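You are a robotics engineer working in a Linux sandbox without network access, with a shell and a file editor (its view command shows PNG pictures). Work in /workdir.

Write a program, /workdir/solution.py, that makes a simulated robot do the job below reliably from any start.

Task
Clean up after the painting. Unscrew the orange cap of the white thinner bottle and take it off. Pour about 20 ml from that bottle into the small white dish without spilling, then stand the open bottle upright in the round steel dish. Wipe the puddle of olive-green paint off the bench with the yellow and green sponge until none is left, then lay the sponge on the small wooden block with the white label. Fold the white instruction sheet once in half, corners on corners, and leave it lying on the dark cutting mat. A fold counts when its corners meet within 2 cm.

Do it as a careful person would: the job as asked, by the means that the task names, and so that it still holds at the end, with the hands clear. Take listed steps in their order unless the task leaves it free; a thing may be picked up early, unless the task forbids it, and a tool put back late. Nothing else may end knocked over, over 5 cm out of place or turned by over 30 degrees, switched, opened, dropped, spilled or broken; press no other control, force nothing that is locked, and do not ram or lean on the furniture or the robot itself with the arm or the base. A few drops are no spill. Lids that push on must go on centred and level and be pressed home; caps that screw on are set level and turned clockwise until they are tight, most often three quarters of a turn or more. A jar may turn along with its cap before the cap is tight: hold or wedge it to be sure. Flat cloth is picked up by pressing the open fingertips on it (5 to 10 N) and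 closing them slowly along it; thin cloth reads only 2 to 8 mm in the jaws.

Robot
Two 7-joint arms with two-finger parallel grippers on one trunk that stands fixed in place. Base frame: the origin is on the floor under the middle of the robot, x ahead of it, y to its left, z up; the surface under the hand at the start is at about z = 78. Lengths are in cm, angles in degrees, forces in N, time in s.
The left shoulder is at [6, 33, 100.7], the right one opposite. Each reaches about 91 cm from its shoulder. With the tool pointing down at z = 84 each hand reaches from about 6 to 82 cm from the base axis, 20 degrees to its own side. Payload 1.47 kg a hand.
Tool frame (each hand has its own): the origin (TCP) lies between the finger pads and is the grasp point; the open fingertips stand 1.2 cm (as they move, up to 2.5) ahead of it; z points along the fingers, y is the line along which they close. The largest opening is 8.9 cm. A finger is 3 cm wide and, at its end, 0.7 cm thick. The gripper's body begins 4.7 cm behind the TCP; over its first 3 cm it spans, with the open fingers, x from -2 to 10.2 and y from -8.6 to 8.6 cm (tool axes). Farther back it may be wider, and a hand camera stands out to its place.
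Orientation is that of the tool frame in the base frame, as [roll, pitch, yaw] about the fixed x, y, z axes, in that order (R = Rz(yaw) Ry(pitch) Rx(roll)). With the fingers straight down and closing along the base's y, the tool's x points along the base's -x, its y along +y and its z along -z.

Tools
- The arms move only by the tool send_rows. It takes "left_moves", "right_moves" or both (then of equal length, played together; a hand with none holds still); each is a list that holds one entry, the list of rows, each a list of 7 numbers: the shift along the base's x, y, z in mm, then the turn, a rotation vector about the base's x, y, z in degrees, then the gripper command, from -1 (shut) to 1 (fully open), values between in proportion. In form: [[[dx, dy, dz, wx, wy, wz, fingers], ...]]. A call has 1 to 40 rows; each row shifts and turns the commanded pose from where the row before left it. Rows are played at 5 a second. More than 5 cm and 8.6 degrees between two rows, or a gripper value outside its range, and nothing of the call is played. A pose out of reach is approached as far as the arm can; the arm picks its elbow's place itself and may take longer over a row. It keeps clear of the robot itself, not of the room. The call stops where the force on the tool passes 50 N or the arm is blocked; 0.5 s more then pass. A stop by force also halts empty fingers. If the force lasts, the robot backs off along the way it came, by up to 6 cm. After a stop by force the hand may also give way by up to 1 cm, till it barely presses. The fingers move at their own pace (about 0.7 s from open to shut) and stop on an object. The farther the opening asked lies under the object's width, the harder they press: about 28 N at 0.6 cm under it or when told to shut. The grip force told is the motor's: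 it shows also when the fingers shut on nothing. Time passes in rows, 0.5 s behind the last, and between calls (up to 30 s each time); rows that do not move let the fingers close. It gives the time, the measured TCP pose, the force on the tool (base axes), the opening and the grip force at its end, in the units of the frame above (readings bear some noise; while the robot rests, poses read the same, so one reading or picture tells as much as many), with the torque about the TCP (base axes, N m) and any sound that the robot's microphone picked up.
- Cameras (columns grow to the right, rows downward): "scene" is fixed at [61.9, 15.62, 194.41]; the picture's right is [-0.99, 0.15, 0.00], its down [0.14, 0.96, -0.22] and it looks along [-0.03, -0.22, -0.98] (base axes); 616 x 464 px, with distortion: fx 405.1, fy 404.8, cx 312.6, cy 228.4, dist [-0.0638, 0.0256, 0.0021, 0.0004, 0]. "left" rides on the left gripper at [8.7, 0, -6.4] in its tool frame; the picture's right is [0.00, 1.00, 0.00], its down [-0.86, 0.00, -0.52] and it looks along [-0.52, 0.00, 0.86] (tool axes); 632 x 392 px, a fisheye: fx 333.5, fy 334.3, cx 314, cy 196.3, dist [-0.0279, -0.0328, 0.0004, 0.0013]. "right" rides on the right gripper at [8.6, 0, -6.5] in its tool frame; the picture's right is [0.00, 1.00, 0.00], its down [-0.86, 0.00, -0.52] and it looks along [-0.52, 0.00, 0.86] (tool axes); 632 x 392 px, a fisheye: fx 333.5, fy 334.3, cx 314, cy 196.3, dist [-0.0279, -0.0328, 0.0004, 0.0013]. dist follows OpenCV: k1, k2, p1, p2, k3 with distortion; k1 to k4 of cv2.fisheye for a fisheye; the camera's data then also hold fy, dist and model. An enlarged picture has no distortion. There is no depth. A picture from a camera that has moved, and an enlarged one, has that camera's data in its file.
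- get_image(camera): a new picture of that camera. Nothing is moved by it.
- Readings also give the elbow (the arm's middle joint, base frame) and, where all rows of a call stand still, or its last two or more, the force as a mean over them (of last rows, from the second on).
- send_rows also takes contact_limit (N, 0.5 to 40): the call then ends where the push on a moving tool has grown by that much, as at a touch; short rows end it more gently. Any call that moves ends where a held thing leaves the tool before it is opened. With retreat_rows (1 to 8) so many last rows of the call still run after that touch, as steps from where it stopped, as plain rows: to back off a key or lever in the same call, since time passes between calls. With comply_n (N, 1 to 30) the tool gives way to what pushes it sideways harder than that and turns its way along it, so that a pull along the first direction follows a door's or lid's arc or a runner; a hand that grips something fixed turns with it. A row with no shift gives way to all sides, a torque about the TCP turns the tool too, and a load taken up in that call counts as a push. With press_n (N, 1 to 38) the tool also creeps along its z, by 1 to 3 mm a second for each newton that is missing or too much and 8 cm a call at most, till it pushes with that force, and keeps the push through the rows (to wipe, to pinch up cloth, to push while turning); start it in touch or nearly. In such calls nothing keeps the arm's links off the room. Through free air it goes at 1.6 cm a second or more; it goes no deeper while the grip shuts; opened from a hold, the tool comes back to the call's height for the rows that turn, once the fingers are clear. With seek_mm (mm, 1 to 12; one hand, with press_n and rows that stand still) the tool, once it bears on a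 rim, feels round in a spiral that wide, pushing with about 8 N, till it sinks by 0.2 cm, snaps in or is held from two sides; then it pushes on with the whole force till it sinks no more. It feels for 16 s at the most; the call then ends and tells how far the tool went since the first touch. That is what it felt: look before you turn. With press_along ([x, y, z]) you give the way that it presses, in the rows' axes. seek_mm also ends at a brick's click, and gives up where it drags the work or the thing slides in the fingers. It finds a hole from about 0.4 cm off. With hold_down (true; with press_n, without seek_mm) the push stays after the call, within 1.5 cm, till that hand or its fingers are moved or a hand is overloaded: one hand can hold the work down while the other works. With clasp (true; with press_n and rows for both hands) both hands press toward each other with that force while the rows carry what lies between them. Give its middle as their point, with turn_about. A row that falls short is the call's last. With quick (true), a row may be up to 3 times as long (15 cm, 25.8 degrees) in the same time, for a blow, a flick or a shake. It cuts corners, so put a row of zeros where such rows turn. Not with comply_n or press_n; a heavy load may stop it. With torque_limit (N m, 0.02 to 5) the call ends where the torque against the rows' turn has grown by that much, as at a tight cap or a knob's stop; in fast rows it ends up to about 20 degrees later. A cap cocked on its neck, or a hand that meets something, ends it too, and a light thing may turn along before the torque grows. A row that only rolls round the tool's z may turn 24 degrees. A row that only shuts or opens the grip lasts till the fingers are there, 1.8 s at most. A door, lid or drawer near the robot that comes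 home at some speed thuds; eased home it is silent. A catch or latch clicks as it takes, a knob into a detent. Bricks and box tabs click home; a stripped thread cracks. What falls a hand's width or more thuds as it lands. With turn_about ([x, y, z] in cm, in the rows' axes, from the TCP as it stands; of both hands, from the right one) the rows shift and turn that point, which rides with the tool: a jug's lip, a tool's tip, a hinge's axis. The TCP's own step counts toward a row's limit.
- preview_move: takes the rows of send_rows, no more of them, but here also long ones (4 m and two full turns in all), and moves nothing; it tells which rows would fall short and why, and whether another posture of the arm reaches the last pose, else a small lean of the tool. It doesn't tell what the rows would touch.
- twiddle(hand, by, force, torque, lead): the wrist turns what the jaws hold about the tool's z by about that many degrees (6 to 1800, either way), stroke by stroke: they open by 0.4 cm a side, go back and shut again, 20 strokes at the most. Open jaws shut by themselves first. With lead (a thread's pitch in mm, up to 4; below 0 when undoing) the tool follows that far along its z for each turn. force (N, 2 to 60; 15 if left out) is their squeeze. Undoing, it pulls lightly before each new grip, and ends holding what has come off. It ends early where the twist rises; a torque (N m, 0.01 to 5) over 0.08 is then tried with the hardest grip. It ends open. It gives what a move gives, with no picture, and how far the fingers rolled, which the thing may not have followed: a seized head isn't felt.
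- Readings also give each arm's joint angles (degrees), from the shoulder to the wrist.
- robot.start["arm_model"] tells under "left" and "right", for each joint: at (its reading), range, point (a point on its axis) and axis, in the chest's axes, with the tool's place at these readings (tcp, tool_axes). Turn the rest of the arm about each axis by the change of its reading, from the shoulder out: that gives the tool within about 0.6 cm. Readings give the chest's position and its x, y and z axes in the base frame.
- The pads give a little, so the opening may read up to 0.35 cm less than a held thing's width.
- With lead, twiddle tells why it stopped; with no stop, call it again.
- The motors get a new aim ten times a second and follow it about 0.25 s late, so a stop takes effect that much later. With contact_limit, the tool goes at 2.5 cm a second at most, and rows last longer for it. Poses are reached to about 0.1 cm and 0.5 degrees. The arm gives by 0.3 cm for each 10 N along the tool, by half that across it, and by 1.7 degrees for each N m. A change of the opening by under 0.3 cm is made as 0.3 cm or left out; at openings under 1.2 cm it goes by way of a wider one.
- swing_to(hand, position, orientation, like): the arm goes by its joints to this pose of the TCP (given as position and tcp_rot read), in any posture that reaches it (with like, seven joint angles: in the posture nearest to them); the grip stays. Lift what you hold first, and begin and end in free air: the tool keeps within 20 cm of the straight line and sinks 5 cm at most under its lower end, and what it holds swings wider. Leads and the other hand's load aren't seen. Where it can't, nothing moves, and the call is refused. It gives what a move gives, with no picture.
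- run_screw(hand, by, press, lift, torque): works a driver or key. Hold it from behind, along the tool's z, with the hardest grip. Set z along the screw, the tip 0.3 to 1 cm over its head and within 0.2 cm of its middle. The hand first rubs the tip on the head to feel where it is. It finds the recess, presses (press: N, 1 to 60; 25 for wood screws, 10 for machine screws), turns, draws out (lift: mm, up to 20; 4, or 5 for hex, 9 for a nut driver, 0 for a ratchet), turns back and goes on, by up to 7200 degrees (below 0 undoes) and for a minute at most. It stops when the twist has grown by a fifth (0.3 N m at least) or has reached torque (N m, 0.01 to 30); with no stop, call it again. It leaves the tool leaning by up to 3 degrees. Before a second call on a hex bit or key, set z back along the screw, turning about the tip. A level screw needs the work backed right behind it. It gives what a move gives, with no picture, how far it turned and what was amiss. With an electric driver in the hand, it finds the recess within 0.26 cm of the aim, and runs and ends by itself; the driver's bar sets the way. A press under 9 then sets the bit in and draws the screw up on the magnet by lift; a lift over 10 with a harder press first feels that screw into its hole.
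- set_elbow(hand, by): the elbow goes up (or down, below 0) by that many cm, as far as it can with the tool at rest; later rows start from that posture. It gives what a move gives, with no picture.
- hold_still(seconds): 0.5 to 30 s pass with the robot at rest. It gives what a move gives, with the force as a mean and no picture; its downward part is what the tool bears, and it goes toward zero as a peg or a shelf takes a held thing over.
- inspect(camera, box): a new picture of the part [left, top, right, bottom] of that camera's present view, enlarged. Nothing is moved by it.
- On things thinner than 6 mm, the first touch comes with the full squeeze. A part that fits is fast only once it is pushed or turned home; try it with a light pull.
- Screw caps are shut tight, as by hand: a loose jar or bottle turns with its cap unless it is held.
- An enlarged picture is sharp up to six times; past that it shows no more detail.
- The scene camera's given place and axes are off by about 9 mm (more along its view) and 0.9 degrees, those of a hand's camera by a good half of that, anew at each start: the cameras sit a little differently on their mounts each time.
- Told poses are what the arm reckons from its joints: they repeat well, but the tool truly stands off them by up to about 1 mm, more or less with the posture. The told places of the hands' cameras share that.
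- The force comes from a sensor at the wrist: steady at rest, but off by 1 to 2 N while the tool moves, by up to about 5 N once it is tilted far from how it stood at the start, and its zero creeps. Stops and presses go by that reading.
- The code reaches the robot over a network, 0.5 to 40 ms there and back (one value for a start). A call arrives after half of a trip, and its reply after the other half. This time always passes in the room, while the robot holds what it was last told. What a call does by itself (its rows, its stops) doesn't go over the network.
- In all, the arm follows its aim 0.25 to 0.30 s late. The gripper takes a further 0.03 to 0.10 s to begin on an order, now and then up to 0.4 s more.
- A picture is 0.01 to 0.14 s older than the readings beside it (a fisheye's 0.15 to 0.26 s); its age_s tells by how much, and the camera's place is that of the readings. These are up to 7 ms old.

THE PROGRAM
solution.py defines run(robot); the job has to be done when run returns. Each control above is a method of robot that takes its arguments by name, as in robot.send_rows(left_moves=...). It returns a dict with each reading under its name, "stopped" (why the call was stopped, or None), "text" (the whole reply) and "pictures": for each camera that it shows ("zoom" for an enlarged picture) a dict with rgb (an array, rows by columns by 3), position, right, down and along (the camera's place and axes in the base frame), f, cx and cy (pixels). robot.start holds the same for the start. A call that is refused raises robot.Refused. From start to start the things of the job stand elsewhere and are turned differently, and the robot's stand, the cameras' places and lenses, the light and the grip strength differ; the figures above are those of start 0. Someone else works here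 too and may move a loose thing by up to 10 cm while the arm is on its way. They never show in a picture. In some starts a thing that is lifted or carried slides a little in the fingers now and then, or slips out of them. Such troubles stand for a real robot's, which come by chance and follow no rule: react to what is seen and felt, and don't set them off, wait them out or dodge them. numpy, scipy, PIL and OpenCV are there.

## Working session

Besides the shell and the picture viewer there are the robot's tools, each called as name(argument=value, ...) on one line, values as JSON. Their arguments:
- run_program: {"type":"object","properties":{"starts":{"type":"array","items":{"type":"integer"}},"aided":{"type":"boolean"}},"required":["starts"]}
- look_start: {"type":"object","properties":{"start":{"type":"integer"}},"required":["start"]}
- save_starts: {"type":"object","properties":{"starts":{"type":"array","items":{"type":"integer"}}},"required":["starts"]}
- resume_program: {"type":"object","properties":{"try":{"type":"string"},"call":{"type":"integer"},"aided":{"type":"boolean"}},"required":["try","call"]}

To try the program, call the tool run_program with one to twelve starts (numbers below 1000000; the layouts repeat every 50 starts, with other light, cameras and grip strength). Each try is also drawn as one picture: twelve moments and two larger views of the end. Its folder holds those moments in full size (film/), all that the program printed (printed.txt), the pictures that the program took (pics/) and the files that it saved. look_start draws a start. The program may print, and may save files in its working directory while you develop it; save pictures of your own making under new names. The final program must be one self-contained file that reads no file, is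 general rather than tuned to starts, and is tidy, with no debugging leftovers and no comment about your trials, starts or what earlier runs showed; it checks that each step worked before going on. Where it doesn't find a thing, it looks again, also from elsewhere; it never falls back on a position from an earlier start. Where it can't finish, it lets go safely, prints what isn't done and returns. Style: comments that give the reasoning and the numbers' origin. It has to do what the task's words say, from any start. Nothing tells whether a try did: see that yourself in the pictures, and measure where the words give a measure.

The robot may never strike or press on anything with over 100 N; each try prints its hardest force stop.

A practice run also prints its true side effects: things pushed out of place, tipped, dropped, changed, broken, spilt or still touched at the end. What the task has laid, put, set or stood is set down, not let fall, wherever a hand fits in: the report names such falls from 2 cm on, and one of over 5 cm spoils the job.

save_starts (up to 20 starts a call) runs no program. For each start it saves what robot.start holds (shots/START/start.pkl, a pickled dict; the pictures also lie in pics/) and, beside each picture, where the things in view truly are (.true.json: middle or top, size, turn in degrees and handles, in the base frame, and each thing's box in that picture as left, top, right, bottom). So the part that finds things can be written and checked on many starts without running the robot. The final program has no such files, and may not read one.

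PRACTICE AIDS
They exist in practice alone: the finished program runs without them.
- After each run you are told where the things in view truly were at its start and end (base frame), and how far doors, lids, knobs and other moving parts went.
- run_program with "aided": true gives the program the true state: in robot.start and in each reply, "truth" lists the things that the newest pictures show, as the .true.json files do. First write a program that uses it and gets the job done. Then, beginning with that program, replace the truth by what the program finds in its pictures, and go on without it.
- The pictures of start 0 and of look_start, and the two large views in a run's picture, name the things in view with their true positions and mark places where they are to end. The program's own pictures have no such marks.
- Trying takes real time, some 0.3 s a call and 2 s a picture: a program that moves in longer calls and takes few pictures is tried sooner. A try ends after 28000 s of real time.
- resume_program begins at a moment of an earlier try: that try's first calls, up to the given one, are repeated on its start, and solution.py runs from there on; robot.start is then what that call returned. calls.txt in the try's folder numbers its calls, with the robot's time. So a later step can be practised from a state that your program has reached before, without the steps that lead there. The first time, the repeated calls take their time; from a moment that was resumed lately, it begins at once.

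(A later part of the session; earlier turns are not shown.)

run_program(starts=[13015,13007,11017,11030,14029,14036,14004,14006,14008,14011,14013,14016])

```text
start 13015: the program ran to its end; ended at 584 s after 299 calls; force stops 0; side effects: none; picture: runs/065_start13015/film.png
truly, at the start (base frame, cm): thinner bottle middle [47.0, -34.1, 83.8], turned -37.0 degrees; white mixing dish middle [32.2, -14.9, 79.1], turned -79.0 degrees; dish top [35.1, 36.5, 79.4], turned -103.0 degrees; sponge middle [30.9, 15.4, 79.6]; wooden display base middle [35.1, -28.8, 78.9], turned -2.0 degrees; instruction sheet middle [65.7, -2.5, 78.3], its own corners [[50.2, 6.8, 78.0], [51.7, -13.9, 78.0], [81.1, -11.8, 78.3], [79.6, 8.9, 78.4]], 100% lying open; cutting mat top [75.3, -1.2, 78.3], turned -90.0 degrees; thinner cap middle [47.0, -34.1, 89.2], turned -37.0 degrees; timer dial middle [57.5, -38.5, 82.8], turned to 0.0 degrees (shut 0.0, open 355.0); kitchen timer middle [57.5, -38.5, 79.7], turned -90.0 degrees; black computer mouse middle [63.0, -26.9, 80.1], turned -87.0 degrees; left mouse button middle [65.3, -25.0, 81.0], turned to -0.0 degrees (shut 0.0, open 2.0); right mouse button middle [65.6, -28.5, 81.0], turned to -0.0 degrees (shut 0.0, open 2.0); steel parts dish middle [35.1, 36.5, 80.1], turned -103.0 degrees
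truly, at the end (base frame, cm): thinner bottle middle [35.2, 36.2, 85.2], turned -126.0 degrees; white mixing dish middle [32.2, -14.9, 79.1], turned -79.0 degrees; sponge middle [35.2, -28.9, 81.3]; wooden display base middle [35.1, -28.8, 78.9], turned -2.0 degrees; instruction sheet middle [72.0, -4.4, 78.5], its own corners [[78.4, 6.4, 78.4], [79.8, -14.3, 78.4], [79.9, -14.3, 78.3], [78.5, 6.4, 78.4]], 52% lying open; cutting mat top [75.3, -1.2, 78.3], turned -90.0 degrees; thinner cap middle [43.7, 50.7, 78.7], turned -99.0 degrees; steel parts dish middle [35.1, 36.5, 80.1], turned -103.0 degrees; timer dial middle [57.5, -38.5, 82.8], turned to 0.0 degrees (shut 0.0, open 355.0); wooden stirrer middle [55.7, 55.5, 78.1], turned -88.0 degrees; kitchen timer middle [57.5, -38.5, 79.7], turned -90.0 degrees; yellow paint brush middle [59.2, 54.0, 78.2], turned -96.0 degrees; pencil middle [60.0, -62.5, 78.4], turned -2.0 degrees; tweezer leg middle [53.7, -70.9, 78.4], turned to -0.0 degrees (shut 0.0, open 6.0); steel tweezers middle [54.3, -71.7, 78.4], turned -90.0 degrees; lamp head middle [74.0, 41.8, 117.3], turned to 0.0 degrees (shut -25.0, open 45.0)
truly, parts that move: timer dial turns from 0 (shut) to 355 (open) degrees: 0 at the start, 0 to 0 on the way, 0 at the end; left mouse button turns from 0 (shut) to 2 (open) degrees: -0 at the start, -0 to -0 on the way, -0 at the end; right mouse button turns from 0 (shut) to 2 (open) degrees: -0 at the start, -0 to -0 on the way, -0 at the end; lamp head turns from -25 (shut) to 45 (open) degrees: 0 at the start, 0 to 0 on the way, 0 at the end; scroll wheel turns from 0 (shut) to 360 (open) degrees: 0 at the start, 0 to 0 on the way, 0 at the end; tweezer leg turns from 0 (shut) to 6 (open) degrees: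 -0 at the start, -0 to -0 on the way, -0 at the end; nipper handle turns from 0 (shut) to 18 (open) degrees: -0 at the start, -0 to -0 on the way, -0 at the end
The job is done. real 2216

start 13007: the program ran to its end; ended at 618 s after 301 calls; force stops 0; side effects: none; picture: runs/065_start13007/film.png
truly, at the start (base frame, cm): thinner bottle middle [46.7, -12.8, 83.8], turned -21.0 degrees; white mixing dish middle [34.4, -8.8, 79.1], turned -75.0 degrees; dish top [45.3, 27.9, 79.4], turned -88.0 degrees; sponge middle [27.1, 33.3, 79.6]; wooden display base middle [33.9, -24.2, 78.9], turned -65.0 degrees; instruction sheet middle [65.7, 2.5, 78.3], its own corners [[50.2, 11.8, 78.0], [51.7, -8.9, 78.0], [81.1, -6.8, 78.3], [79.6, 13.9, 78.4]], 100% lying open; cutting mat top [75.3, 3.8, 78.3], turned -90.0 degrees; thinner cap middle [46.7, -12.8, 89.2], turned -21.0 degrees; steel parts dish middle [45.3, 27.9, 80.1], turned -88.0 degrees; timer dial middle [57.5, -33.5, 82.8], turned to 0.0 degrees (shut 0.0, open 355.0); black computer mouse middle [63.0, -21.9, 80.1], turned -87.0 degrees; left mouse button middle [65.3, -20.0, 81.0], turned to -0.0 degrees (shut 0.0, open 2.0); kitchen timer middle [57.5, -33.5, 79.7], turned -90.0 degrees; right mouse button middle [65.6, -23.5, 81.0], turned to -0.0 degrees (shut 0.0, open 2.0); curved black tubing middle [65.0, 18.8, 78.4]; narrow sprue middle [69.8, 25.7, 78.7], turned -90.0 degrees
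truly, at the end (base frame, cm): thinner bottle middle [45.3, 27.8, 85.2], turned -147.0 degrees; white mixing dish middle [34.4, -8.8, 79.1], turned -75.0 degrees; sponge middle [33.9, -24.3, 81.3]; wooden display base middle [33.9, -24.2, 78.9], turned -65.0 degrees; instruction sheet middle [72.0, 0.5, 78.6], its own corners [[78.2, 11.4, 78.4], [79.9, -9.3, 78.4], [80.0, -9.3, 78.3], [78.5, 11.4, 78.3]], 52% lying open; cutting mat top [75.3, 3.8, 78.3], turned -90.0 degrees; thinner cap middle [40.2, 44.9, 78.7], turned -125.0 degrees; steel parts dish middle [45.3, 27.9, 80.1], turned -88.0 degrees; timer dial middle [57.5, -33.5, 82.8], turned to 0.0 degrees (shut 0.0, open 355.0); wooden stirrer middle [55.7, 60.5, 78.1], turned -88.0 degrees; tweezer leg middle [53.7, -65.9, 78.4], turned to -0.0 degrees (shut 0.0, open 6.0); steel tweezers middle [54.3, -66.7, 78.4], turned -90.0 degrees; pencil middle [60.0, -57.5, 78.4], turned -2.0 degrees; yellow paint brush middle [59.2, 59.0, 78.2], turned -96.0 degrees; kitchen timer middle [57.5, -33.5, 79.7], turned -90.0 degrees; blue paint brush middle [63.1, 61.5, 78.3], turned -85.0 degrees
truly, parts that move: timer dial turns from 0 (shut) to 355 (open) degrees: 0 at the start, 0 to 0 on the way, 0 at the end; left mouse button turns from 0 (shut) to 2 (open) degrees: -0 at the start, -0 to -0 on the way, -0 at the end; right mouse button turns from 0 (shut) to 2 (open) degrees: -0 at the start, -0 to -0 on the way, -0 at the end; nipper handle turns from 0 (shut) to 18 (open) degrees: -0 at the start, -0 to -0 on the way, -0 at the end; scroll wheel turns from 0 (shut) to 360 (open) degrees: 0 at the start, 0 to 0 on the way, 0 at the end; tweezer leg turns from 0 (shut) to 6 (open) degrees: -0 at the start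, -0 to -0 on the way, -0 at the end
The job is done. real 2287

start 11017: the program ran to its end; ended at 587 s after 288 calls; force stops 0; side effects: none; picture: runs/065_start11017/film.png
truly, at the start (base frame, cm): thinner bottle middle [31.5, -2.2, 83.8], turned -104.0 degrees; white mixing dish middle [41.1, -11.1, 79.1], turned 46.0 degrees; dish top [45.5, 46.5, 79.4], turned -151.0 degrees; sponge middle [33.4, 20.2, 79.6]; wooden display base middle [38.7, -43.8, 78.9], turned -168.0 degrees; instruction sheet middle [65.7, 2.5, 78.3], its own corners [[50.2, 11.8, 78.0], [51.7, -8.9, 78.0], [81.1, -6.8, 78.3], [79.6, 13.9, 78.4]], 100% lying open; cutting mat top [75.3, 3.8, 78.3], turned -90.0 degrees; thinner cap middle [31.5, -2.2, 89.2], turned -104.0 degrees; timer dial middle [57.5, -33.5, 82.8], turned to 0.0 degrees (shut 0.0, open 355.0); black computer mouse middle [63.0, -21.9, 80.1], turned -87.0 degrees; left mouse button middle [65.3, -20.0, 81.0], turned to -0.0 degrees (shut 0.0, open 2.0); right mouse button middle [65.6, -23.5, 81.0], turned to -0.0 degrees (shut 0.0, open 2.0); kitchen timer middle [57.5, -33.5, 79.7], turned -90.0 degrees; steel parts dish middle [45.5, 46.5, 80.1], turned -151.0 degrees
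truly, at the end (base frame, cm): thinner bottle middle [45.6, 46.3, 85.2], turned 155.0 degrees; white mixing dish middle [41.1, -11.1, 79.1], turned 46.0 degrees; dish top [45.5, 46.5, 79.4], turned -151.0 degrees; sponge middle [38.7, -43.8, 81.3]; wooden display base middle [38.7, -43.8, 78.9], turned -168.0 degrees; instruction sheet middle [70.8, 0.5, 78.8], its own corners [[77.2, 11.3, 79.0], [78.4, -9.4, 78.5], [78.6, -9.5, 78.3], [77.4, 11.3, 78.4]], 52% lying open; cutting mat top [75.3, 3.8, 78.3], turned -90.0 degrees; steel parts dish middle [45.5, 46.5, 80.1], turned -151.0 degrees; thinner cap middle [39.0, 34.5, 78.7], turned 136.0 degrees; timer dial middle [57.5, -33.5, 82.8], turned to 0.0 degrees (shut 0.0, open 355.0); wooden stirrer middle [55.7, 60.5, 78.1], turned -88.0 degrees; tweezer leg middle [53.7, -65.9, 78.4], turned to -0.0 degrees (shut 0.0, open 6.0); steel tweezers middle [54.3, -66.7, 78.4], turned -90.0 degrees; pencil middle [60.0, -57.5, 78.4], turned -2.0 degrees; yellow paint brush middle [59.2, 59.0, 78.2], turned -96.0 degrees; kitchen timer middle [57.5, -33.5, 79.7], turned -90.0 degrees
truly, parts that move: timer dial turns from 0 (shut) to 355 (open) degrees: 0 at the start, 0 to 0 on the way, 0 at the end; left mouse button turns from 0 (shut) to 2 (open) degrees: -0 at the start, -0 to -0 on the way, -0 at the end; right mouse button turns from 0 (shut) to 2 (open) degrees: -0 at the start, -0 to -0 on the way, -0 at the end; lamp head turns from -25 (shut) to 45 (open) degrees: 0 at the start, 0 to 0 on the way, 0 at the end; scroll wheel turns from 0 (shut) to 360 (open) degrees: 0 at the start, 0 to 0 on the way, 0 at the end; tweezer leg turns from 0 (shut) to 6 (open) degrees: -0 at the start, -0 to -0 on the way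, -0 at the end; nipper handle turns from 0 (shut) to 18 (open) degrees: -0 at the start, -0 to -0 on the way, -0 at the end
The job is done. real 2117

start 11030: the program ran to its end; ended at 600 s after 307 calls; force stops 0; side effects: none; picture: runs/065_start11030/film.png
truly, at the start (base frame, cm): thinner bottle middle [47.1, -37.5, 83.8], turned 133.0 degrees; white mixing dish middle [41.4, -11.1, 79.1], turned 176.0 degrees; dish top [37.6, 32.4, 79.4], turned 118.0 degrees; sponge middle [44.5, 13.7, 79.6]; wooden display base middle [28.8, -32.6, 78.9], turned 110.0 degrees; instruction sheet middle [65.7, -2.5, 78.3], its own corners [[50.2, 6.8, 78.0], [51.7, -13.9, 78.0], [81.1, -11.8, 78.3], [79.6, 8.9, 78.4]], 100% lying open; cutting mat top [75.3, -1.2, 78.3], turned -90.0 degrees; thinner cap middle [47.1, -37.5, 89.2], turned 133.0 degrees; timer dial middle [57.5, -38.5, 82.8], turned to 0.0 degrees (shut 0.0, open 355.0); kitchen timer middle [57.5, -38.5, 79.7], turned -90.0 degrees; steel parts dish middle [37.6, 32.4, 80.1], turned 118.0 degrees; black computer mouse middle [63.0, -26.9, 80.1], turned -87.0 degrees; left mouse button middle [65.3, -25.0, 81.0], turned to -0.0 degrees (shut 0.0, open 2.0); right mouse button middle [65.6, -28.5, 81.0], turned to -0.0 degrees (shut 0.0, open 2.0); narrow sprue middle [69.8, 20.7, 78.7], turned -90.0 degrees
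truly, at the end (base frame, cm): thinner bottle middle [37.3, 32.4, 85.2], turned 43.0 degrees; white mixing dish middle [41.4, -11.1, 79.1], turned 176.0 degrees; sponge middle [28.9, -32.6, 81.3]; wooden display base middle [28.8, -32.6, 78.9], turned 110.0 degrees; instruction sheet middle [72.5, -4.1, 78.5], its own corners [[78.8, 6.8, 78.5], [80.3, -13.9, 78.6], [80.3, -14.1, 78.3], [79.1, 6.7, 78.4]], 52% lying open; cutting mat top [75.3, -1.2, 78.3], turned -90.0 degrees; thinner cap middle [39.8, 48.9, 78.7], turned 74.0 degrees; steel parts dish middle [37.6, 32.4, 80.1], turned 118.0 degrees; timer dial middle [57.5, -38.5, 82.8], turned to 0.0 degrees (shut 0.0, open 355.0); wooden stirrer middle [55.7, 55.5, 78.1], turned -88.0 degrees; kitchen timer middle [57.5, -38.5, 79.7], turned -90.0 degrees; yellow paint brush middle [59.2, 54.0, 78.2], turned -96.0 degrees; pencil middle [60.0, -62.5, 78.4], turned -2.0 degrees; tweezer leg middle [53.7, -70.9, 78.4], turned to -0.0 degrees (shut 0.0, open 6.0); steel tweezers middle [54.3, -71.7, 78.4], turned -90.0 degrees; blue paint brush middle [63.1, 56.5, 78.3], turned -85.0 degrees
truly, parts that move: timer dial turns from 0 (shut) to 355 (open) degrees: 0 at the start, 0 to 0 on the way, 0 at the end; left mouse button turns from 0 (shut) to 2 (open) degrees: -0 at the start, -0 to -0 on the way, -0 at the end; right mouse button turns from 0 (shut) to 2 (open) degrees: -0 at the start, -0 to -0 on the way, -0 at the end; scroll wheel turns from 0 (shut) to 360 (open) degrees: 0 at the start, 0 to 0 on the way, 0 at the end; tweezer leg turns from 0 (shut) to 6 (open) degrees: -0 at the start, -0 to -0 on the way, -0 at the end; nipper handle turns from 0 (shut) to 18 (open) degrees: -0 at the start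, -0 to -0 on the way, -0 at the end
The job is done. real 2208

start 14029: the program ran to its end; ended at 613 s after 317 calls; force stops 0; side effects: none; picture: runs/065_start14029/film.png
truly, at the start (base frame, cm): thinner bottle middle [42.8, -22.9, 83.8], turned 46.0 degrees; white mixing dish middle [32.1, -8.2, 79.1], turned -122.0 degrees; dish top [47.4, 38.4, 79.4], turned -21.0 degrees; sponge middle [32.9, 33.3, 79.6]; wooden display base middle [39.7, -35.3, 78.9], turned -81.0 degrees; instruction sheet middle [65.7, 2.5, 78.3], its own corners [[50.2, 11.8, 78.0], [51.7, -8.9, 78.0], [81.1, -6.8, 78.3], [79.6, 13.9, 78.4]], 100% lying open; cutting mat top [75.3, 3.8, 78.3], turned -90.0 degrees; thinner cap middle [42.8, -22.9, 89.2], turned 47.0 degrees; steel parts dish middle [47.4, 38.4, 80.1], turned -21.0 degrees; narrow sprue middle [69.8, 25.7, 78.7], turned -90.0 degrees; timer dial middle [57.5, -33.5, 82.8], turned to 0.0 degrees (shut 0.0, open 355.0); kitchen timer middle [57.5, -33.5, 79.7], turned -90.0 degrees; black computer mouse middle [63.0, -21.9, 80.1], turned -87.0 degrees; left mouse button middle [65.3, -20.0, 81.0], turned to -0.0 degrees (shut 0.0, open 2.0); right mouse button middle [65.6, -23.5, 81.0], turned to -0.0 degrees (shut 0.0, open 2.0); lamp head middle [74.0, 46.8, 117.3], turned to 0.0 degrees (shut -25.0, open 45.0)
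truly, at the end (base frame, cm): thinner bottle middle [47.2, 38.4, 85.2], turned -51.0 degrees; white mixing dish middle [32.1, -8.2, 79.1], turned -122.0 degrees; dish top [47.4, 38.4, 79.4], turned -21.0 degrees; sponge middle [39.9, -35.3, 81.3]; wooden display base middle [39.7, -35.3, 78.9], turned -81.0 degrees; instruction sheet middle [72.0, 0.4, 78.6], its own corners [[78.5, 11.2, 78.7], [79.7, -9.5, 78.4], [79.9, -9.5, 78.3], [78.6, 11.3, 78.4]], 52% lying open; cutting mat top [75.3, 3.8, 78.3], turned -90.0 degrees; thinner cap middle [38.2, 50.2, 78.7], turned -30.0 degrees; steel parts dish middle [47.4, 38.4, 80.1], turned -21.0 degrees; timer dial middle [57.5, -33.5, 82.8], turned to 0.0 degrees (shut 0.0, open 355.0); wooden stirrer middle [55.7, 60.5, 78.1], turned -88.0 degrees; tweezer leg middle [53.7, -65.9, 78.4], turned to -0.0 degrees (shut 0.0, open 6.0); steel tweezers middle [54.3, -66.7, 78.4], turned -90.0 degrees; pencil middle [60.0, -57.5, 78.4], turned -2.0 degrees; yellow paint brush middle [59.2, 59.1, 78.2], turned -96.0 degrees; kitchen timer middle [57.5, -33.5, 79.7], turned -90.0 degrees
truly, parts that move: timer dial turns from 0 (shut) to 355 (open) degrees: 0 at the start, 0 to 0 on the way, 0 at the end; left mouse button turns from 0 (shut) to 2 (open) degrees: -0 at the start, -0 to -0 on the way, -0 at the end; right mouse button turns from 0 (shut) to 2 (open) degrees: -0 at the start, -0 to -0 on the way, -0 at the end; lamp head turns from -25 (shut) to 45 (open) degrees: 0 at the start, 0 to 0 on the way, 0 at the end; scroll wheel turns from 0 (shut) to 360 (open) degrees: 0 at the start, 0 to 0 on the way, 0 at the end; tweezer leg turns from 0 (shut) to 6 (open) degrees: -0 at the start, -0 to -0 on the way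, -0 at the end; nipper handle turns from 0 (shut) to 18 (open) degrees: -0 at the start, -0 to -0 on the way, -0 at the end
The job is done. real 2195

start 14036: the program ran to its end; ended at 593 s after 304 calls; force stops 0; side effects: none; picture: runs/065_start14036/film.png
truly, at the start (base frame, cm): thinner bottle middle [46.7, 3.1, 83.8], turned 52.0 degrees; white mixing dish middle [26.5, -25.4, 79.1], turned 135.0 degrees; dish top [39.3, 23.8, 79.4], turned 3.0 degrees; sponge middle [38.3, 41.2, 79.6]; wooden display base middle [41.5, -18.3, 78.9], turned 120.0 degrees; instruction sheet middle [65.7, 7.5, 78.3], its own corners [[50.2, 16.8, 78.0], [51.7, -3.9, 78.0], [81.1, -1.8, 78.3], [79.7, 18.9, 78.4]], 100% lying open; cutting mat top [75.3, 8.8, 78.3], turned -90.0 degrees; thinner cap middle [46.7, 3.1, 89.2], turned 52.0 degrees; steel parts dish middle [39.3, 23.8, 80.1], turned 3.0 degrees; timer dial middle [57.5, -28.5, 82.8], turned to 0.0 degrees (shut 0.0, open 355.0); kitchen timer middle [57.5, -28.5, 79.7], turned -90.0 degrees; black computer mouse middle [63.0, -16.9, 80.1], turned -87.0 degrees; left mouse button middle [65.3, -15.0, 81.0], turned to -0.0 degrees (shut 0.0, open 2.0); right mouse button middle [65.6, -18.5, 81.0], turned to -0.0 degrees (shut 0.0, open 2.0); lamp head middle [74.0, 51.8, 117.3], turned to 0.0 degrees (shut -25.0, open 45.0)
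truly, at the end (base frame, cm): thinner bottle middle [39.3, 23.7, 85.2], turned -75.0 degrees; white mixing dish middle [26.5, -25.4, 79.1], turned 135.0 degrees; dish top [39.3, 23.8, 79.4], turned 3.0 degrees; sponge middle [41.5, -18.6, 81.3]; wooden display base middle [41.5, -18.3, 78.9], turned 120.0 degrees; instruction sheet middle [72.1, 5.5, 78.7], its own corners [[78.1, 16.5, 78.6], [80.2, -4.2, 78.4], [80.3, -4.1, 78.3], [78.2, 16.5, 78.4]], 52% lying open; cutting mat top [75.3, 8.8, 78.3], turned -90.0 degrees; thinner cap middle [46.7, 53.6, 78.7], turned -38.0 degrees; tweezer leg middle [53.7, -60.9, 78.4], turned to -0.0 degrees (shut 0.0, open 6.0); steel tweezers middle [54.3, -61.7, 78.4], turned -90.0 degrees; steel parts dish middle [39.3, 23.8, 80.1], turned 3.0 degrees; pencil middle [60.0, -52.5, 78.4], turned -2.0 degrees; wooden stirrer middle [55.7, 65.5, 78.1], turned -88.0 degrees; timer dial middle [57.5, -28.5, 82.8], turned to 0.0 degrees (shut 0.0, open 355.0); lamp head middle [74.0, 51.8, 117.3], turned to 0.0 degrees (shut -25.0, open 45.0); yellow paint brush middle [59.2, 64.0, 78.2], turned -96.0 degrees
truly, parts that move: timer dial turns from 0 (shut) to 355 (open) degrees: 0 at the start, 0 to 0 on the way, 0 at the end; left mouse button turns from 0 (shut) to 2 (open) degrees: -0 at the start, -0 to -0 on the way, -0 at the end; right mouse button turns from 0 (shut) to 2 (open) degrees: -0 at the start, -0 to -0 on the way, -0 at the end; lamp head turns from -25 (shut) to 45 (open) degrees: 0 at the start, 0 to 0 on the way, 0 at the end; scroll wheel turns from 0 (shut) to 360 (open) degrees: 0 at the start, 0 to 0 on the way, 0 at the end; tweezer leg turns from 0 (shut) to 6 (open) degrees: -0 at the start, -0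 to -0 on the way, -0 at the end; nipper handle turns from 0 (shut) to 18 (open) degrees: -0 at the start, -0 to -0 on the way, -0 at the end
The job is done. real 2291

start 14004: the program ran to its end; ended at 636 s after 321 calls; force stops 0; side effects: none; picture: runs/065_start14004/film.png
truly, at the start (base frame, cm): thinner bottle middle [46.5, -40.8, 83.8], turned 33.0 degrees; white mixing dish middle [44.9, -31.3, 79.1], turned 138.0 degrees; dish top [42.9, 20.2, 79.4], turned 77.0 degrees; sponge middle [46.4, 34.7, 79.6]; wooden display base middle [41.0, -14.9, 78.9], turned 40.0 degrees; instruction sheet middle [65.7, -2.5, 78.3], its own corners [[50.2, 6.8, 78.0], [51.7, -13.9, 78.0], [81.1, -11.8, 78.3], [79.6, 8.9, 78.4]], 100% lying open; cutting mat top [75.3, -1.2, 78.3], turned -90.0 degrees; thinner cap middle [46.5, -40.8, 89.2], turned 33.0 degrees; timer dial middle [57.5, -38.5, 82.8], turned to 0.0 degrees (shut 0.0, open 355.0); kitchen timer middle [57.5, -38.5, 79.7], turned -90.0 degrees; black computer mouse middle [63.0, -26.9, 80.1], turned -87.0 degrees; left mouse button middle [65.3, -25.0, 81.0], turned to -0.0 degrees (shut 0.0, open 2.0); right mouse button middle [65.6, -28.5, 81.0], turned to -0.0 degrees (shut 0.0, open 2.0); steel parts dish middle [42.9, 20.2, 80.1], turned 77.0 degrees
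truly, at the end (base frame, cm): thinner bottle middle [42.7, 20.1, 85.2], turned -61.0 degrees; white mixing dish middle [44.9, -31.3, 79.1], turned 138.0 degrees; sponge middle [40.9, -15.1, 81.3]; wooden display base middle [41.0, -14.9, 78.9], turned 40.0 degrees; instruction sheet middle [72.2, -4.5, 78.5], its own corners [[78.5, 6.4, 78.4], [80.1, -14.3, 78.4], [80.1, -14.3, 78.3], [78.5, 6.4, 78.3]], 52% lying open; cutting mat top [75.3, -1.2, 78.3], turned -90.0 degrees; thinner cap middle [46.5, 50.6, 78.7], turned -12.0 degrees; timer dial middle [57.5, -38.5, 82.8], turned to 0.0 degrees (shut 0.0, open 355.0); wooden stirrer middle [55.7, 55.5, 78.1], turned -88.0 degrees; kitchen timer middle [57.5, -38.5, 79.7], turned -90.0 degrees; yellow paint brush middle [59.2, 54.0, 78.2], turned -96.0 degrees; pencil middle [60.0, -62.5, 78.4], turned -2.0 degrees; tweezer leg middle [53.7, -70.9, 78.4], turned to -0.0 degrees (shut 0.0, open 6.0); steel tweezers middle [54.3, -71.7, 78.4], turned -90.0 degrees; lamp head middle [74.0, 41.8, 117.3], turned to 0.0 degrees (shut -25.0, open 45.0); blue paint brush middle [63.1, 56.5, 78.3], turned -85.0 degrees
truly, parts that move: timer dial turns from 0 (shut) to 355 (open) degrees: 0 at the start, 0 to 0 on the way, 0 at the end; left mouse button turns from 0 (shut) to 2 (open) degrees: -0 at the start, -0 to -0 on the way, -0 at the end; right mouse button turns from 0 (shut) to 2 (open) degrees: -0 at the start, -0 to -0 on the way, -0 at the end; lamp head turns from -25 (shut) to 45 (open) degrees: 0 at the start, 0 to 0 on the way, 0 at the end; scroll wheel turns from 0 (shut) to 360 (open) degrees: 0 at the start, 0 to 0 on the way, 0 at the end; tweezer leg turns from 0 (shut) to 6 (open) degrees: -0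 at the start, -0 to -0 on the way, -0 at the end; nipper handle turns from 0 (shut) to 18 (open) degrees: -0 at the start, -0 to -0 on the way, -0 at the end
The job is done. real 2301

start 14006: the program ran to its end; ended at 595 s after 294 calls; force stops 0; side effects: none; picture: runs/065_start14006/film.png
truly, at the start (base frame, cm): thinner bottle middle [44.9, -31.6, 83.8], turned 39.0 degrees; white mixing dish middle [47.2, -21.4, 79.1], turned 11.0 degrees; dish top [47.3, 32.2, 79.4], turned 157.0 degrees; sponge middle [42.3, 16.1, 79.6]; wooden display base middle [29.1, -44.6, 78.9], turned 46.0 degrees; instruction sheet middle [65.7, -2.5, 78.3], its own corners [[50.2, 6.8, 78.0], [51.7, -13.9, 78.0], [81.1, -11.8, 78.3], [79.6, 8.9, 78.4]], 100% lying open; cutting mat top [75.3, -1.2, 78.3], turned -90.0 degrees; thinner cap middle [44.9, -31.6, 89.2], turned 39.0 degrees; timer dial middle [57.5, -38.5, 82.8], turned to 0.0 degrees (shut 0.0, open 355.0); kitchen timer middle [57.5, -38.5, 79.7], turned -90.0 degrees; black computer mouse middle [63.0, -26.9, 80.1], turned -87.0 degrees; right mouse button middle [65.6, -28.5, 81.0], turned to -0.0 degrees (shut 0.0, open 2.0); left mouse button middle [65.3, -25.0, 81.0], turned to -0.0 degrees (shut 0.0, open 2.0); steel parts dish middle [47.3, 32.2, 80.1], turned 157.0 degrees; curved black tubing middle [65.0, 13.8, 78.4]; pencil middle [60.0, -62.5, 78.4], turned -2.0 degrees
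truly, at the end (base frame, cm): thinner bottle middle [47.2, 32.2, 85.2], turned -57.0 degrees; white mixing dish middle [47.2, -21.4, 79.1], turned 11.0 degrees; dish top [47.3, 32.2, 79.4], turned 157.0 degrees; sponge middle [29.0, -44.5, 81.3]; wooden display base middle [29.1, -44.6, 78.9], turned 46.0 degrees; instruction sheet middle [72.0, -4.2, 78.6], its own corners [[78.1, 6.8, 78.6], [79.9, -13.9, 78.4], [80.1, -13.9, 78.3], [78.2, 6.8, 78.4]], 52% lying open; cutting mat top [75.3, -1.2, 78.3], turned -90.0 degrees; thinner cap middle [38.6, 45.5, 78.7], turned -36.0 degrees; steel parts dish middle [47.3, 32.2, 80.1], turned 157.0 degrees; timer dial middle [57.5, -38.5, 82.8], turned to 0.0 degrees (shut 0.0, open 355.0); wooden stirrer middle [55.7, 55.5, 78.1], turned -88.0 degrees; kitchen timer middle [57.5, -38.5, 79.7], turned -90.0 degrees; yellow paint brush middle [59.2, 54.0, 78.2], turned -96.0 degrees; pencil middle [60.0, -62.5, 78.4], turned -2.0 degrees; tweezer leg middle [53.7, -70.9, 78.4], turned to -0.0 degrees (shut 0.0, open 6.0); steel tweezers middle [54.3, -71.7, 78.4], turned -90.0 degrees
truly, parts that move: timer dial turns from 0 (shut) to 355 (open) degrees: 0 at the start, 0 to 0 on the way, 0 at the end; right mouse button turns from 0 (shut) to 2 (open) degrees: -0 at the start, -0 to -0 on the way, -0 at the end; left mouse button turns from 0 (shut) to 2 (open) degrees: -0 at the start, -0 to -0 on the way, -0 at the end; nipper handle turns from 0 (shut) to 18 (open) degrees: -0 at the start, -0 to -0 on the way, -0 at the end; lamp head turns from -25 (shut) to 45 (open) degrees: 0 at the start, 0 to 0 on the way, 0 at the end; scroll wheel turns from 0 (shut) to 360 (open) degrees: 0 at the start, 0 to 0 on the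 way, 0 at the end; tweezer leg turns from 0 (shut) to 6 (open) degrees: -0 at the start, -0 to -0 on the way, -0 at the end
The job is done. real 2226

start 14008: the program ran to its end; ended at 610 s after 309 calls; force stops 0; side effects: none; picture: runs/065_start14008/film.png
truly, at the start (base frame, cm): thinner bottle middle [42.2, -21.5, 83.8], turned 107.0 degrees; white mixing dish middle [26.6, -2.2, 79.1], turned -116.0 degrees; dish top [43.6, 46.4, 79.4], turned 150.0 degrees; sponge middle [27.2, 19.8, 79.6]; wooden display base middle [40.6, -3.0, 78.9], turned -106.0 degrees; instruction sheet middle [65.7, 7.5, 78.3], its own corners [[50.2, 16.8, 78.0], [51.7, -3.9, 78.0], [81.1, -1.8, 78.3], [79.7, 18.9, 78.4]], 100% lying open; cutting mat top [75.3, 8.8, 78.3], turned -90.0 degrees; thinner cap middle [42.2, -21.5, 89.2], turned 107.0 degrees; timer dial middle [57.5, -28.5, 82.8], turned to 0.0 degrees (shut 0.0, open 355.0); black computer mouse middle [63.0, -16.9, 80.1], turned -87.0 degrees; kitchen timer middle [57.5, -28.5, 79.7], turned -90.0 degrees; left mouse button middle [65.3, -15.0, 81.0], turned to -0.0 degrees (shut 0.0, open 2.0); right mouse button middle [65.6, -18.5, 81.0], turned to -0.0 degrees (shut 0.0, open 2.0); steel parts dish middle [43.6, 46.4, 80.1], turned 150.0 degrees
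truly, at the end (base frame, cm): thinner bottle middle [43.2, 46.5, 85.2], turned 9.0 degrees; white mixing dish middle [26.6, -2.2, 79.1], turned -116.0 degrees; dish top [43.6, 46.4, 79.4], turned 150.0 degrees; sponge middle [40.6, -3.1, 81.3]; wooden display base middle [40.6, -3.0, 78.9], turned -106.0 degrees; instruction sheet middle [71.9, 5.2, 78.5], its own corners [[78.5, 15.9, 78.4], [79.5, -4.8, 78.5], [79.5, -5.0, 78.3], [78.7, 15.8, 78.4]], 52% lying open; cutting mat top [75.3, 8.8, 78.3], turned -90.0 degrees; steel parts dish middle [43.6, 46.4, 80.1], turned 150.0 degrees; thinner cap middle [32.2, 37.8, 78.7], turned 2.0 degrees; tweezer leg middle [53.7, -60.9, 78.4], turned to -0.0 degrees (shut 0.0, open 6.0); steel tweezers middle [54.3, -61.7, 78.4], turned -90.0 degrees; pencil middle [60.0, -52.5, 78.4], turned -2.0 degrees; wooden stirrer middle [55.7, 65.5, 78.1], turned -88.0 degrees; timer dial middle [57.5, -28.5, 82.8], turned to 0.0 degrees (shut 0.0, open 355.0); yellow paint brush middle [59.2, 64.0, 78.2], turned -96.0 degrees; kitchen timer middle [57.5, -28.5, 79.7], turned -90.0 degrees
truly, parts that move: timer dial turns from 0 (shut) to 355 (open) degrees: 0 at the start, 0 to 0 on the way, 0 at the end; left mouse button turns from 0 (shut) to 2 (open) degrees: -0 at the start, -0 to -0 on the way, -0 at the end; right mouse button turns from 0 (shut) to 2 (open) degrees: -0 at the start, -0 to -0 on the way, -0 at the end; scroll wheel turns from 0 (shut) to 360 (open) degrees: 0 at the start, 0 to 0 on the way, 0 at the end; tweezer leg turns from 0 (shut) to 6 (open) degrees: -0 at the start, -0 to -0 on the way, -0 at the end; nipper handle turns from 0 (shut) to 18 (open) degrees: -0 at the start, -0 to -0 on the way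, -0 at the end
The job is done. real 2242

start 14011: the program ran to its end; ended at 618 s after 315 calls; force stops 0; side effects: none; picture: runs/065_start14011/film.png
truly, at the start (base frame, cm): thinner bottle middle [44.8, -38.6, 83.8], turned -90.0 degrees; white mixing dish middle [52.3, -21.5, 79.1], turned 158.0 degrees; dish top [43.0, 21.4, 79.4], turned -102.0 degrees; sponge middle [45.5, 41.3, 79.6]; wooden display base middle [34.5, -38.9, 78.9], turned 176.0 degrees; instruction sheet middle [70.7, 2.5, 78.3], its own corners [[55.2, 11.8, 78.0], [56.7, -8.9, 78.0], [86.1, -6.8, 78.3], [84.6, 13.9, 78.4]], 100% lying open; cutting mat top [80.3, 3.8, 78.3], turned -90.0 degrees; thinner cap middle [44.8, -38.6, 89.2], turned -90.0 degrees; steel parts dish middle [43.0, 21.4, 80.1], turned -102.0 degrees; timer dial middle [62.5, -33.5, 82.8], turned to 0.0 degrees (shut 0.0, open 355.0); kitchen timer middle [62.5, -33.5, 79.7], turned -90.0 degrees; curved black tubing middle [70.0, 18.8, 78.4]; pencil middle [65.0, -57.5, 78.4], turned -2.0 degrees; right mouse button middle [70.6, -23.5, 81.0], turned to -0.0 degrees (shut 0.0, open 2.0); black computer mouse middle [68.0, -21.9, 80.1], turned -87.0 degrees; left mouse button middle [70.3, -20.0, 81.0], turned to -0.0 degrees (shut 0.0, open 2.0)
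truly, at the end (base frame, cm): thinner bottle middle [42.9, 21.5, 85.2], turned 178.0 degrees; white mixing dish middle [52.3, -21.5, 79.1], turned 158.0 degrees; dish top [43.0, 21.4, 79.4], turned -102.0 degrees; sponge middle [34.5, -39.0, 81.3]; wooden display base middle [34.5, -38.9, 78.9], turned 176.0 degrees; instruction sheet middle [74.8, 0.3, 78.6], its own corners [[81.2, 11.1, 78.4], [82.6, -9.6, 78.4], [82.6, -9.7, 78.3], [81.3, 11.1, 78.3]], 51% lying open; cutting mat top [80.3, 3.8, 78.3], turned -90.0 degrees; thinner cap middle [39.6, 53.6, 78.7], turned -135.0 degrees; steel parts dish middle [43.0, 21.4, 80.1], turned -102.0 degrees; wooden stirrer middle [60.7, 60.5, 78.1], turned -88.0 degrees; timer dial middle [62.5, -33.5, 82.8], turned to 0.0 degrees (shut 0.0, open 355.0); tweezer leg middle [58.7, -65.9, 78.4], turned to -0.0 degrees (shut 0.0, open 6.0); steel tweezers middle [59.3, -66.7, 78.4], turned -90.0 degrees; pencil middle [65.0, -57.5, 78.4], turned -2.0 degrees; kitchen timer middle [62.5, -33.5, 79.7], turned -90.0 degrees; yellow paint brush middle [64.2, 59.0, 78.2], turned -96.0 degrees
truly, parts that move: timer dial turns from 0 (shut) to 355 (open) degrees: 0 at the start, 0 to 0 on the way, 0 at the end; right mouse button turns from 0 (shut) to 2 (open) degrees: -0 at the start, -0 to -0 on the way, -0 at the end; left mouse button turns from 0 (shut) to 2 (open) degrees: -0 at the start, -0 to -0 on the way, -0 at the end; tweezer leg turns from 0 (shut) to 6 (open) degrees: -0 at the start, -0 to -0 on the way, -0 at the end; scroll wheel turns from 0 (shut) to 360 (open) degrees: 0 at the start, 0 to 0 on the way, 0 at the end; nipper handle turns from 0 (shut) to 18 (open) degrees: -0 at the start, -0 to -0 on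 the way, -0 at the end
The job is done. real 2012

start 14013: the program ran to its end; ended at 590 s after 300 calls; force stops 0; side effects: none; picture: runs/065_start14013/film.png
truly, at the start (base frame, cm): thinner bottle middle [43.0, -40.4, 83.8], turned -86.0 degrees; white mixing dish middle [43.8, -29.8, 79.1], turned 137.0 degrees; dish top [39.5, 42.4, 79.4], turned 180.0 degrees; sponge middle [30.9, 27.0, 79.6]; wooden display base middle [32.2, -28.9, 78.9], turned -174.0 degrees; instruction sheet middle [65.7, 2.5, 78.3], its own corners [[50.2, 11.8, 78.0], [51.7, -8.9, 78.0], [81.1, -6.8, 78.3], [79.6, 13.9, 78.4]], 100% lying open; cutting mat top [75.3, 3.8, 78.3], turned -90.0 degrees; thinner cap middle [43.0, -40.4, 89.2], turned -86.0 degrees; timer dial middle [57.5, -33.5, 82.8], turned to 0.0 degrees (shut 0.0, open 355.0); kitchen timer middle [57.5, -33.5, 79.7], turned -90.0 degrees; black computer mouse middle [63.0, -21.9, 80.1], turned -87.0 degrees; right mouse button middle [65.6, -23.5, 81.0], turned to -0.0 degrees (shut 0.0, open 2.0); left mouse button middle [65.3, -20.0, 81.0], turned to -0.0 degrees (shut 0.0, open 2.0)
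truly, at the end (base frame, cm): thinner bottle middle [39.4, 42.3, 85.2], turned -145.0 degrees; white mixing dish middle [43.8, -29.8, 79.1], turned 137.0 degrees; sponge middle [32.3, -28.8, 81.3]; wooden display base middle [32.2, -28.9, 78.9], turned -174.0 degrees; instruction sheet middle [72.0, 0.4, 78.6], its own corners [[78.2, 11.4, 78.6], [80.0, -9.3, 78.4], [80.0, -9.4, 78.3], [78.3, 11.3, 78.4]], 51% lying open; cutting mat top [75.3, 3.8, 78.3], turned -90.0 degrees; steel parts dish middle [39.5, 42.4, 80.1], turned 180.0 degrees; thinner cap middle [52.2, 44.4, 78.7], turned -143.0 degrees; timer dial middle [57.5, -33.5, 82.8], turned to 0.0 degrees (shut 0.0, open 355.0); wooden stirrer middle [55.7, 60.5, 78.1], turned -88.0 degrees; tweezer leg middle [53.7, -65.9, 78.4], turned to -0.0 degrees (shut 0.0, open 6.0); steel tweezers middle [54.3, -66.7, 78.4], turned -90.0 degrees; pencil middle [60.0, -57.5, 78.4], turned -2.0 degrees; yellow paint brush middle [59.2, 59.0, 78.2], turned -96.0 degrees; kitchen timer middle [57.5, -33.5, 79.7], turned -90.0 degrees; blue paint brush middle [63.1, 61.5, 78.3], turned -85.0 degrees
truly, parts that move: timer dial turns from 0 (shut) to 355 (open) degrees: 0 at the start, 0 to 0 on the way, 0 at the end; right mouse button turns from 0 (shut) to 2 (open) degrees: -0 at the start, -0 to -0 on the way, -0 at the end; left mouse button turns from 0 (shut) to 2 (open) degrees: -0 at the start, -0 to -0 on the way, -0 at the end; scroll wheel turns from 0 (shut) to 360 (open) degrees: 0 at the start, 0 to 0 on the way, 0 at the end; tweezer leg turns from 0 (shut) to 6 (open) degrees: -0 at the start, -0 to -0 on the way, -0 at the end; nipper handle turns from 0 (shut) to 18 (open) degrees: -0 at the start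, -0 to -0 on the way, -0 at the end
The job is done. real 2209

start 14016: the program ran to its end; ended at 647 s after 327 calls; force stops 0; side effects: none; picture: runs/065_start14016/film.png
truly, at the start (base frame, cm): thinner bottle middle [26.1, -20.2, 83.8], turned -125.0 degrees; white mixing dish middle [27.1, -4.7, 79.1], turned -45.0 degrees; dish top [46.3, 29.7, 79.4], turned -180.0 degrees; sponge middle [29.8, 34.8, 79.6]; wooden display base middle [35.5, -45.8, 78.9], turned 97.0 degrees; instruction sheet middle [65.7, 2.5, 78.3], its own corners [[50.2, 11.8, 78.0], [51.7, -8.9, 78.0], [81.1, -6.8, 78.3], [79.6, 13.9, 78.4]], 100% lying open; cutting mat top [75.3, 3.8, 78.3], turned -90.0 degrees; thinner cap middle [26.1, -20.2, 89.2], turned -125.0 degrees; steel parts dish middle [46.3, 29.7, 80.1], turned -180.0 degrees; timer dial middle [57.5, -33.5, 82.8], turned to 0.0 degrees (shut 0.0, open 355.0); kitchen timer middle [57.5, -33.5, 79.7], turned -90.0 degrees; black computer mouse middle [63.0, -21.9, 80.1], turned -87.0 degrees; left mouse button middle [65.3, -20.0, 81.0], turned to -0.0 degrees (shut 0.0, open 2.0)
truly, at the end (base frame, cm): thinner bottle middle [45.9, 29.8, 85.2], turned 110.0 degrees; white mixing dish middle [27.1, -4.7, 79.1], turned -45.0 degrees; sponge middle [35.5, -45.7, 81.3]; wooden display base middle [35.5, -45.8, 78.9], turned 97.0 degrees; instruction sheet middle [71.7, 0.6, 78.7], its own corners [[78.1, 11.4, 78.5], [79.4, -9.3, 78.4], [79.5, -9.3, 78.3], [78.2, 11.4, 78.4]], 52% lying open; cutting mat top [75.3, 3.8, 78.3], turned -90.0 degrees; thinner cap middle [40.0, 45.4, 78.7], turned 130.0 degrees; steel parts dish middle [46.3, 29.7, 80.1], turned -180.0 degrees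; timer dial middle [57.5, -33.5, 82.8], turned to 0.0 degrees (shut 0.0, open 355.0); wooden stirrer middle [55.7, 60.5, 78.1], turned -88.0 degrees; tweezer leg middle [53.7, -65.9, 78.4], turned to -0.0 degrees (shut 0.0, open 6.0); steel tweezers middle [54.3, -66.7, 78.4], turned -90.0 degrees; pencil middle [60.0, -57.5, 78.4], turned -2.0 degrees; yellow paint brush middle [59.2, 59.0, 78.2], turned -96.0 degrees; kitchen timer middle [57.5, -33.5, 79.7], turned -90.0 degrees; blue paint brush middle [63.1, 61.5, 78.3], turned -85.0 degrees
truly, parts that move: timer dial turns from 0 (shut) to 355 (open) degrees: 0 at the start, 0 to 0 on the way, 0 at the end; left mouse button turns from 0 (shut) to 2 (open) degrees: -0 at the start, -0 to -0 on the way, -0 at the end; right mouse button turns from 0 (shut) to 2 (open) degrees: -0 at the start, -0 to -0 on the way, -0 at the end; scroll wheel turns from 0 (shut) to 360 (open) degrees: 0 at the start, 0 to 0 on the way, 0 at the end; tweezer leg turns from 0 (shut) to 6 (open) degrees: -0 at the start, -0 to -0 on the way, -0 at the end; nipper handle turns from 0 (shut) to 18 (open) degrees: -0 at the start, -0 to -0 on the way, -0 at the end
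The job is done. real 2322
```

```bash
cd /workdir; for r in runs/065_*; do echo $r $(grep "^  paint" $r/log.txt | awk '{print $3}' | tr '\n' ' '); done; grep -h -E "SLIP|SHORT|UNFLIP|DIP" runs/065_*/log.txt | head -20; grep -h -i -E "poured|ml" runs/065_*/log.txt | head -30
```

```text
runs/065_start11017 39.668 0.305 0.0
runs/065_start11030 39.148 0.258 0.0
runs/065_start13007 71.516 0.312 0.0
runs/065_start13015 71.797 0.078 0.0
runs/065_start14004 28.125 0.168 0.0
runs/065_start14006 71.406 0.078 0.0
runs/065_start14008 39.16 0.113 0.0
runs/065_start14011 45.84 0.016
runs/065_start14013 71.051 0.277 0.0
runs/065_start14016 70.828 0.297 0.0
runs/065_start14029 70.32 0.059 0.0
runs/065_start14036 28.992 0.266 0.0
DONE pouring 20 ml into the white dish 172.4
DONE pouring 20 ml into the white dish 201.7
DONE pouring 20 ml into the white dish 171.4
DONE pouring 20 ml into the white dish 194.9
DONE pouring 20 ml into the white dish 204.9
DONE pouring 20 ml into the white dish 204.4
DONE pouring 20 ml into the white dish 185.3
DONE pouring 20 ml into the white dish 215.4
DONE pouring 20 ml into the white dish 198.2
DONE pouring 20 ml into the white dish 202.5
DONE pouring 20 ml into the white dish 202.5
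DONE pouring 20 ml into the white dish 170.3
```

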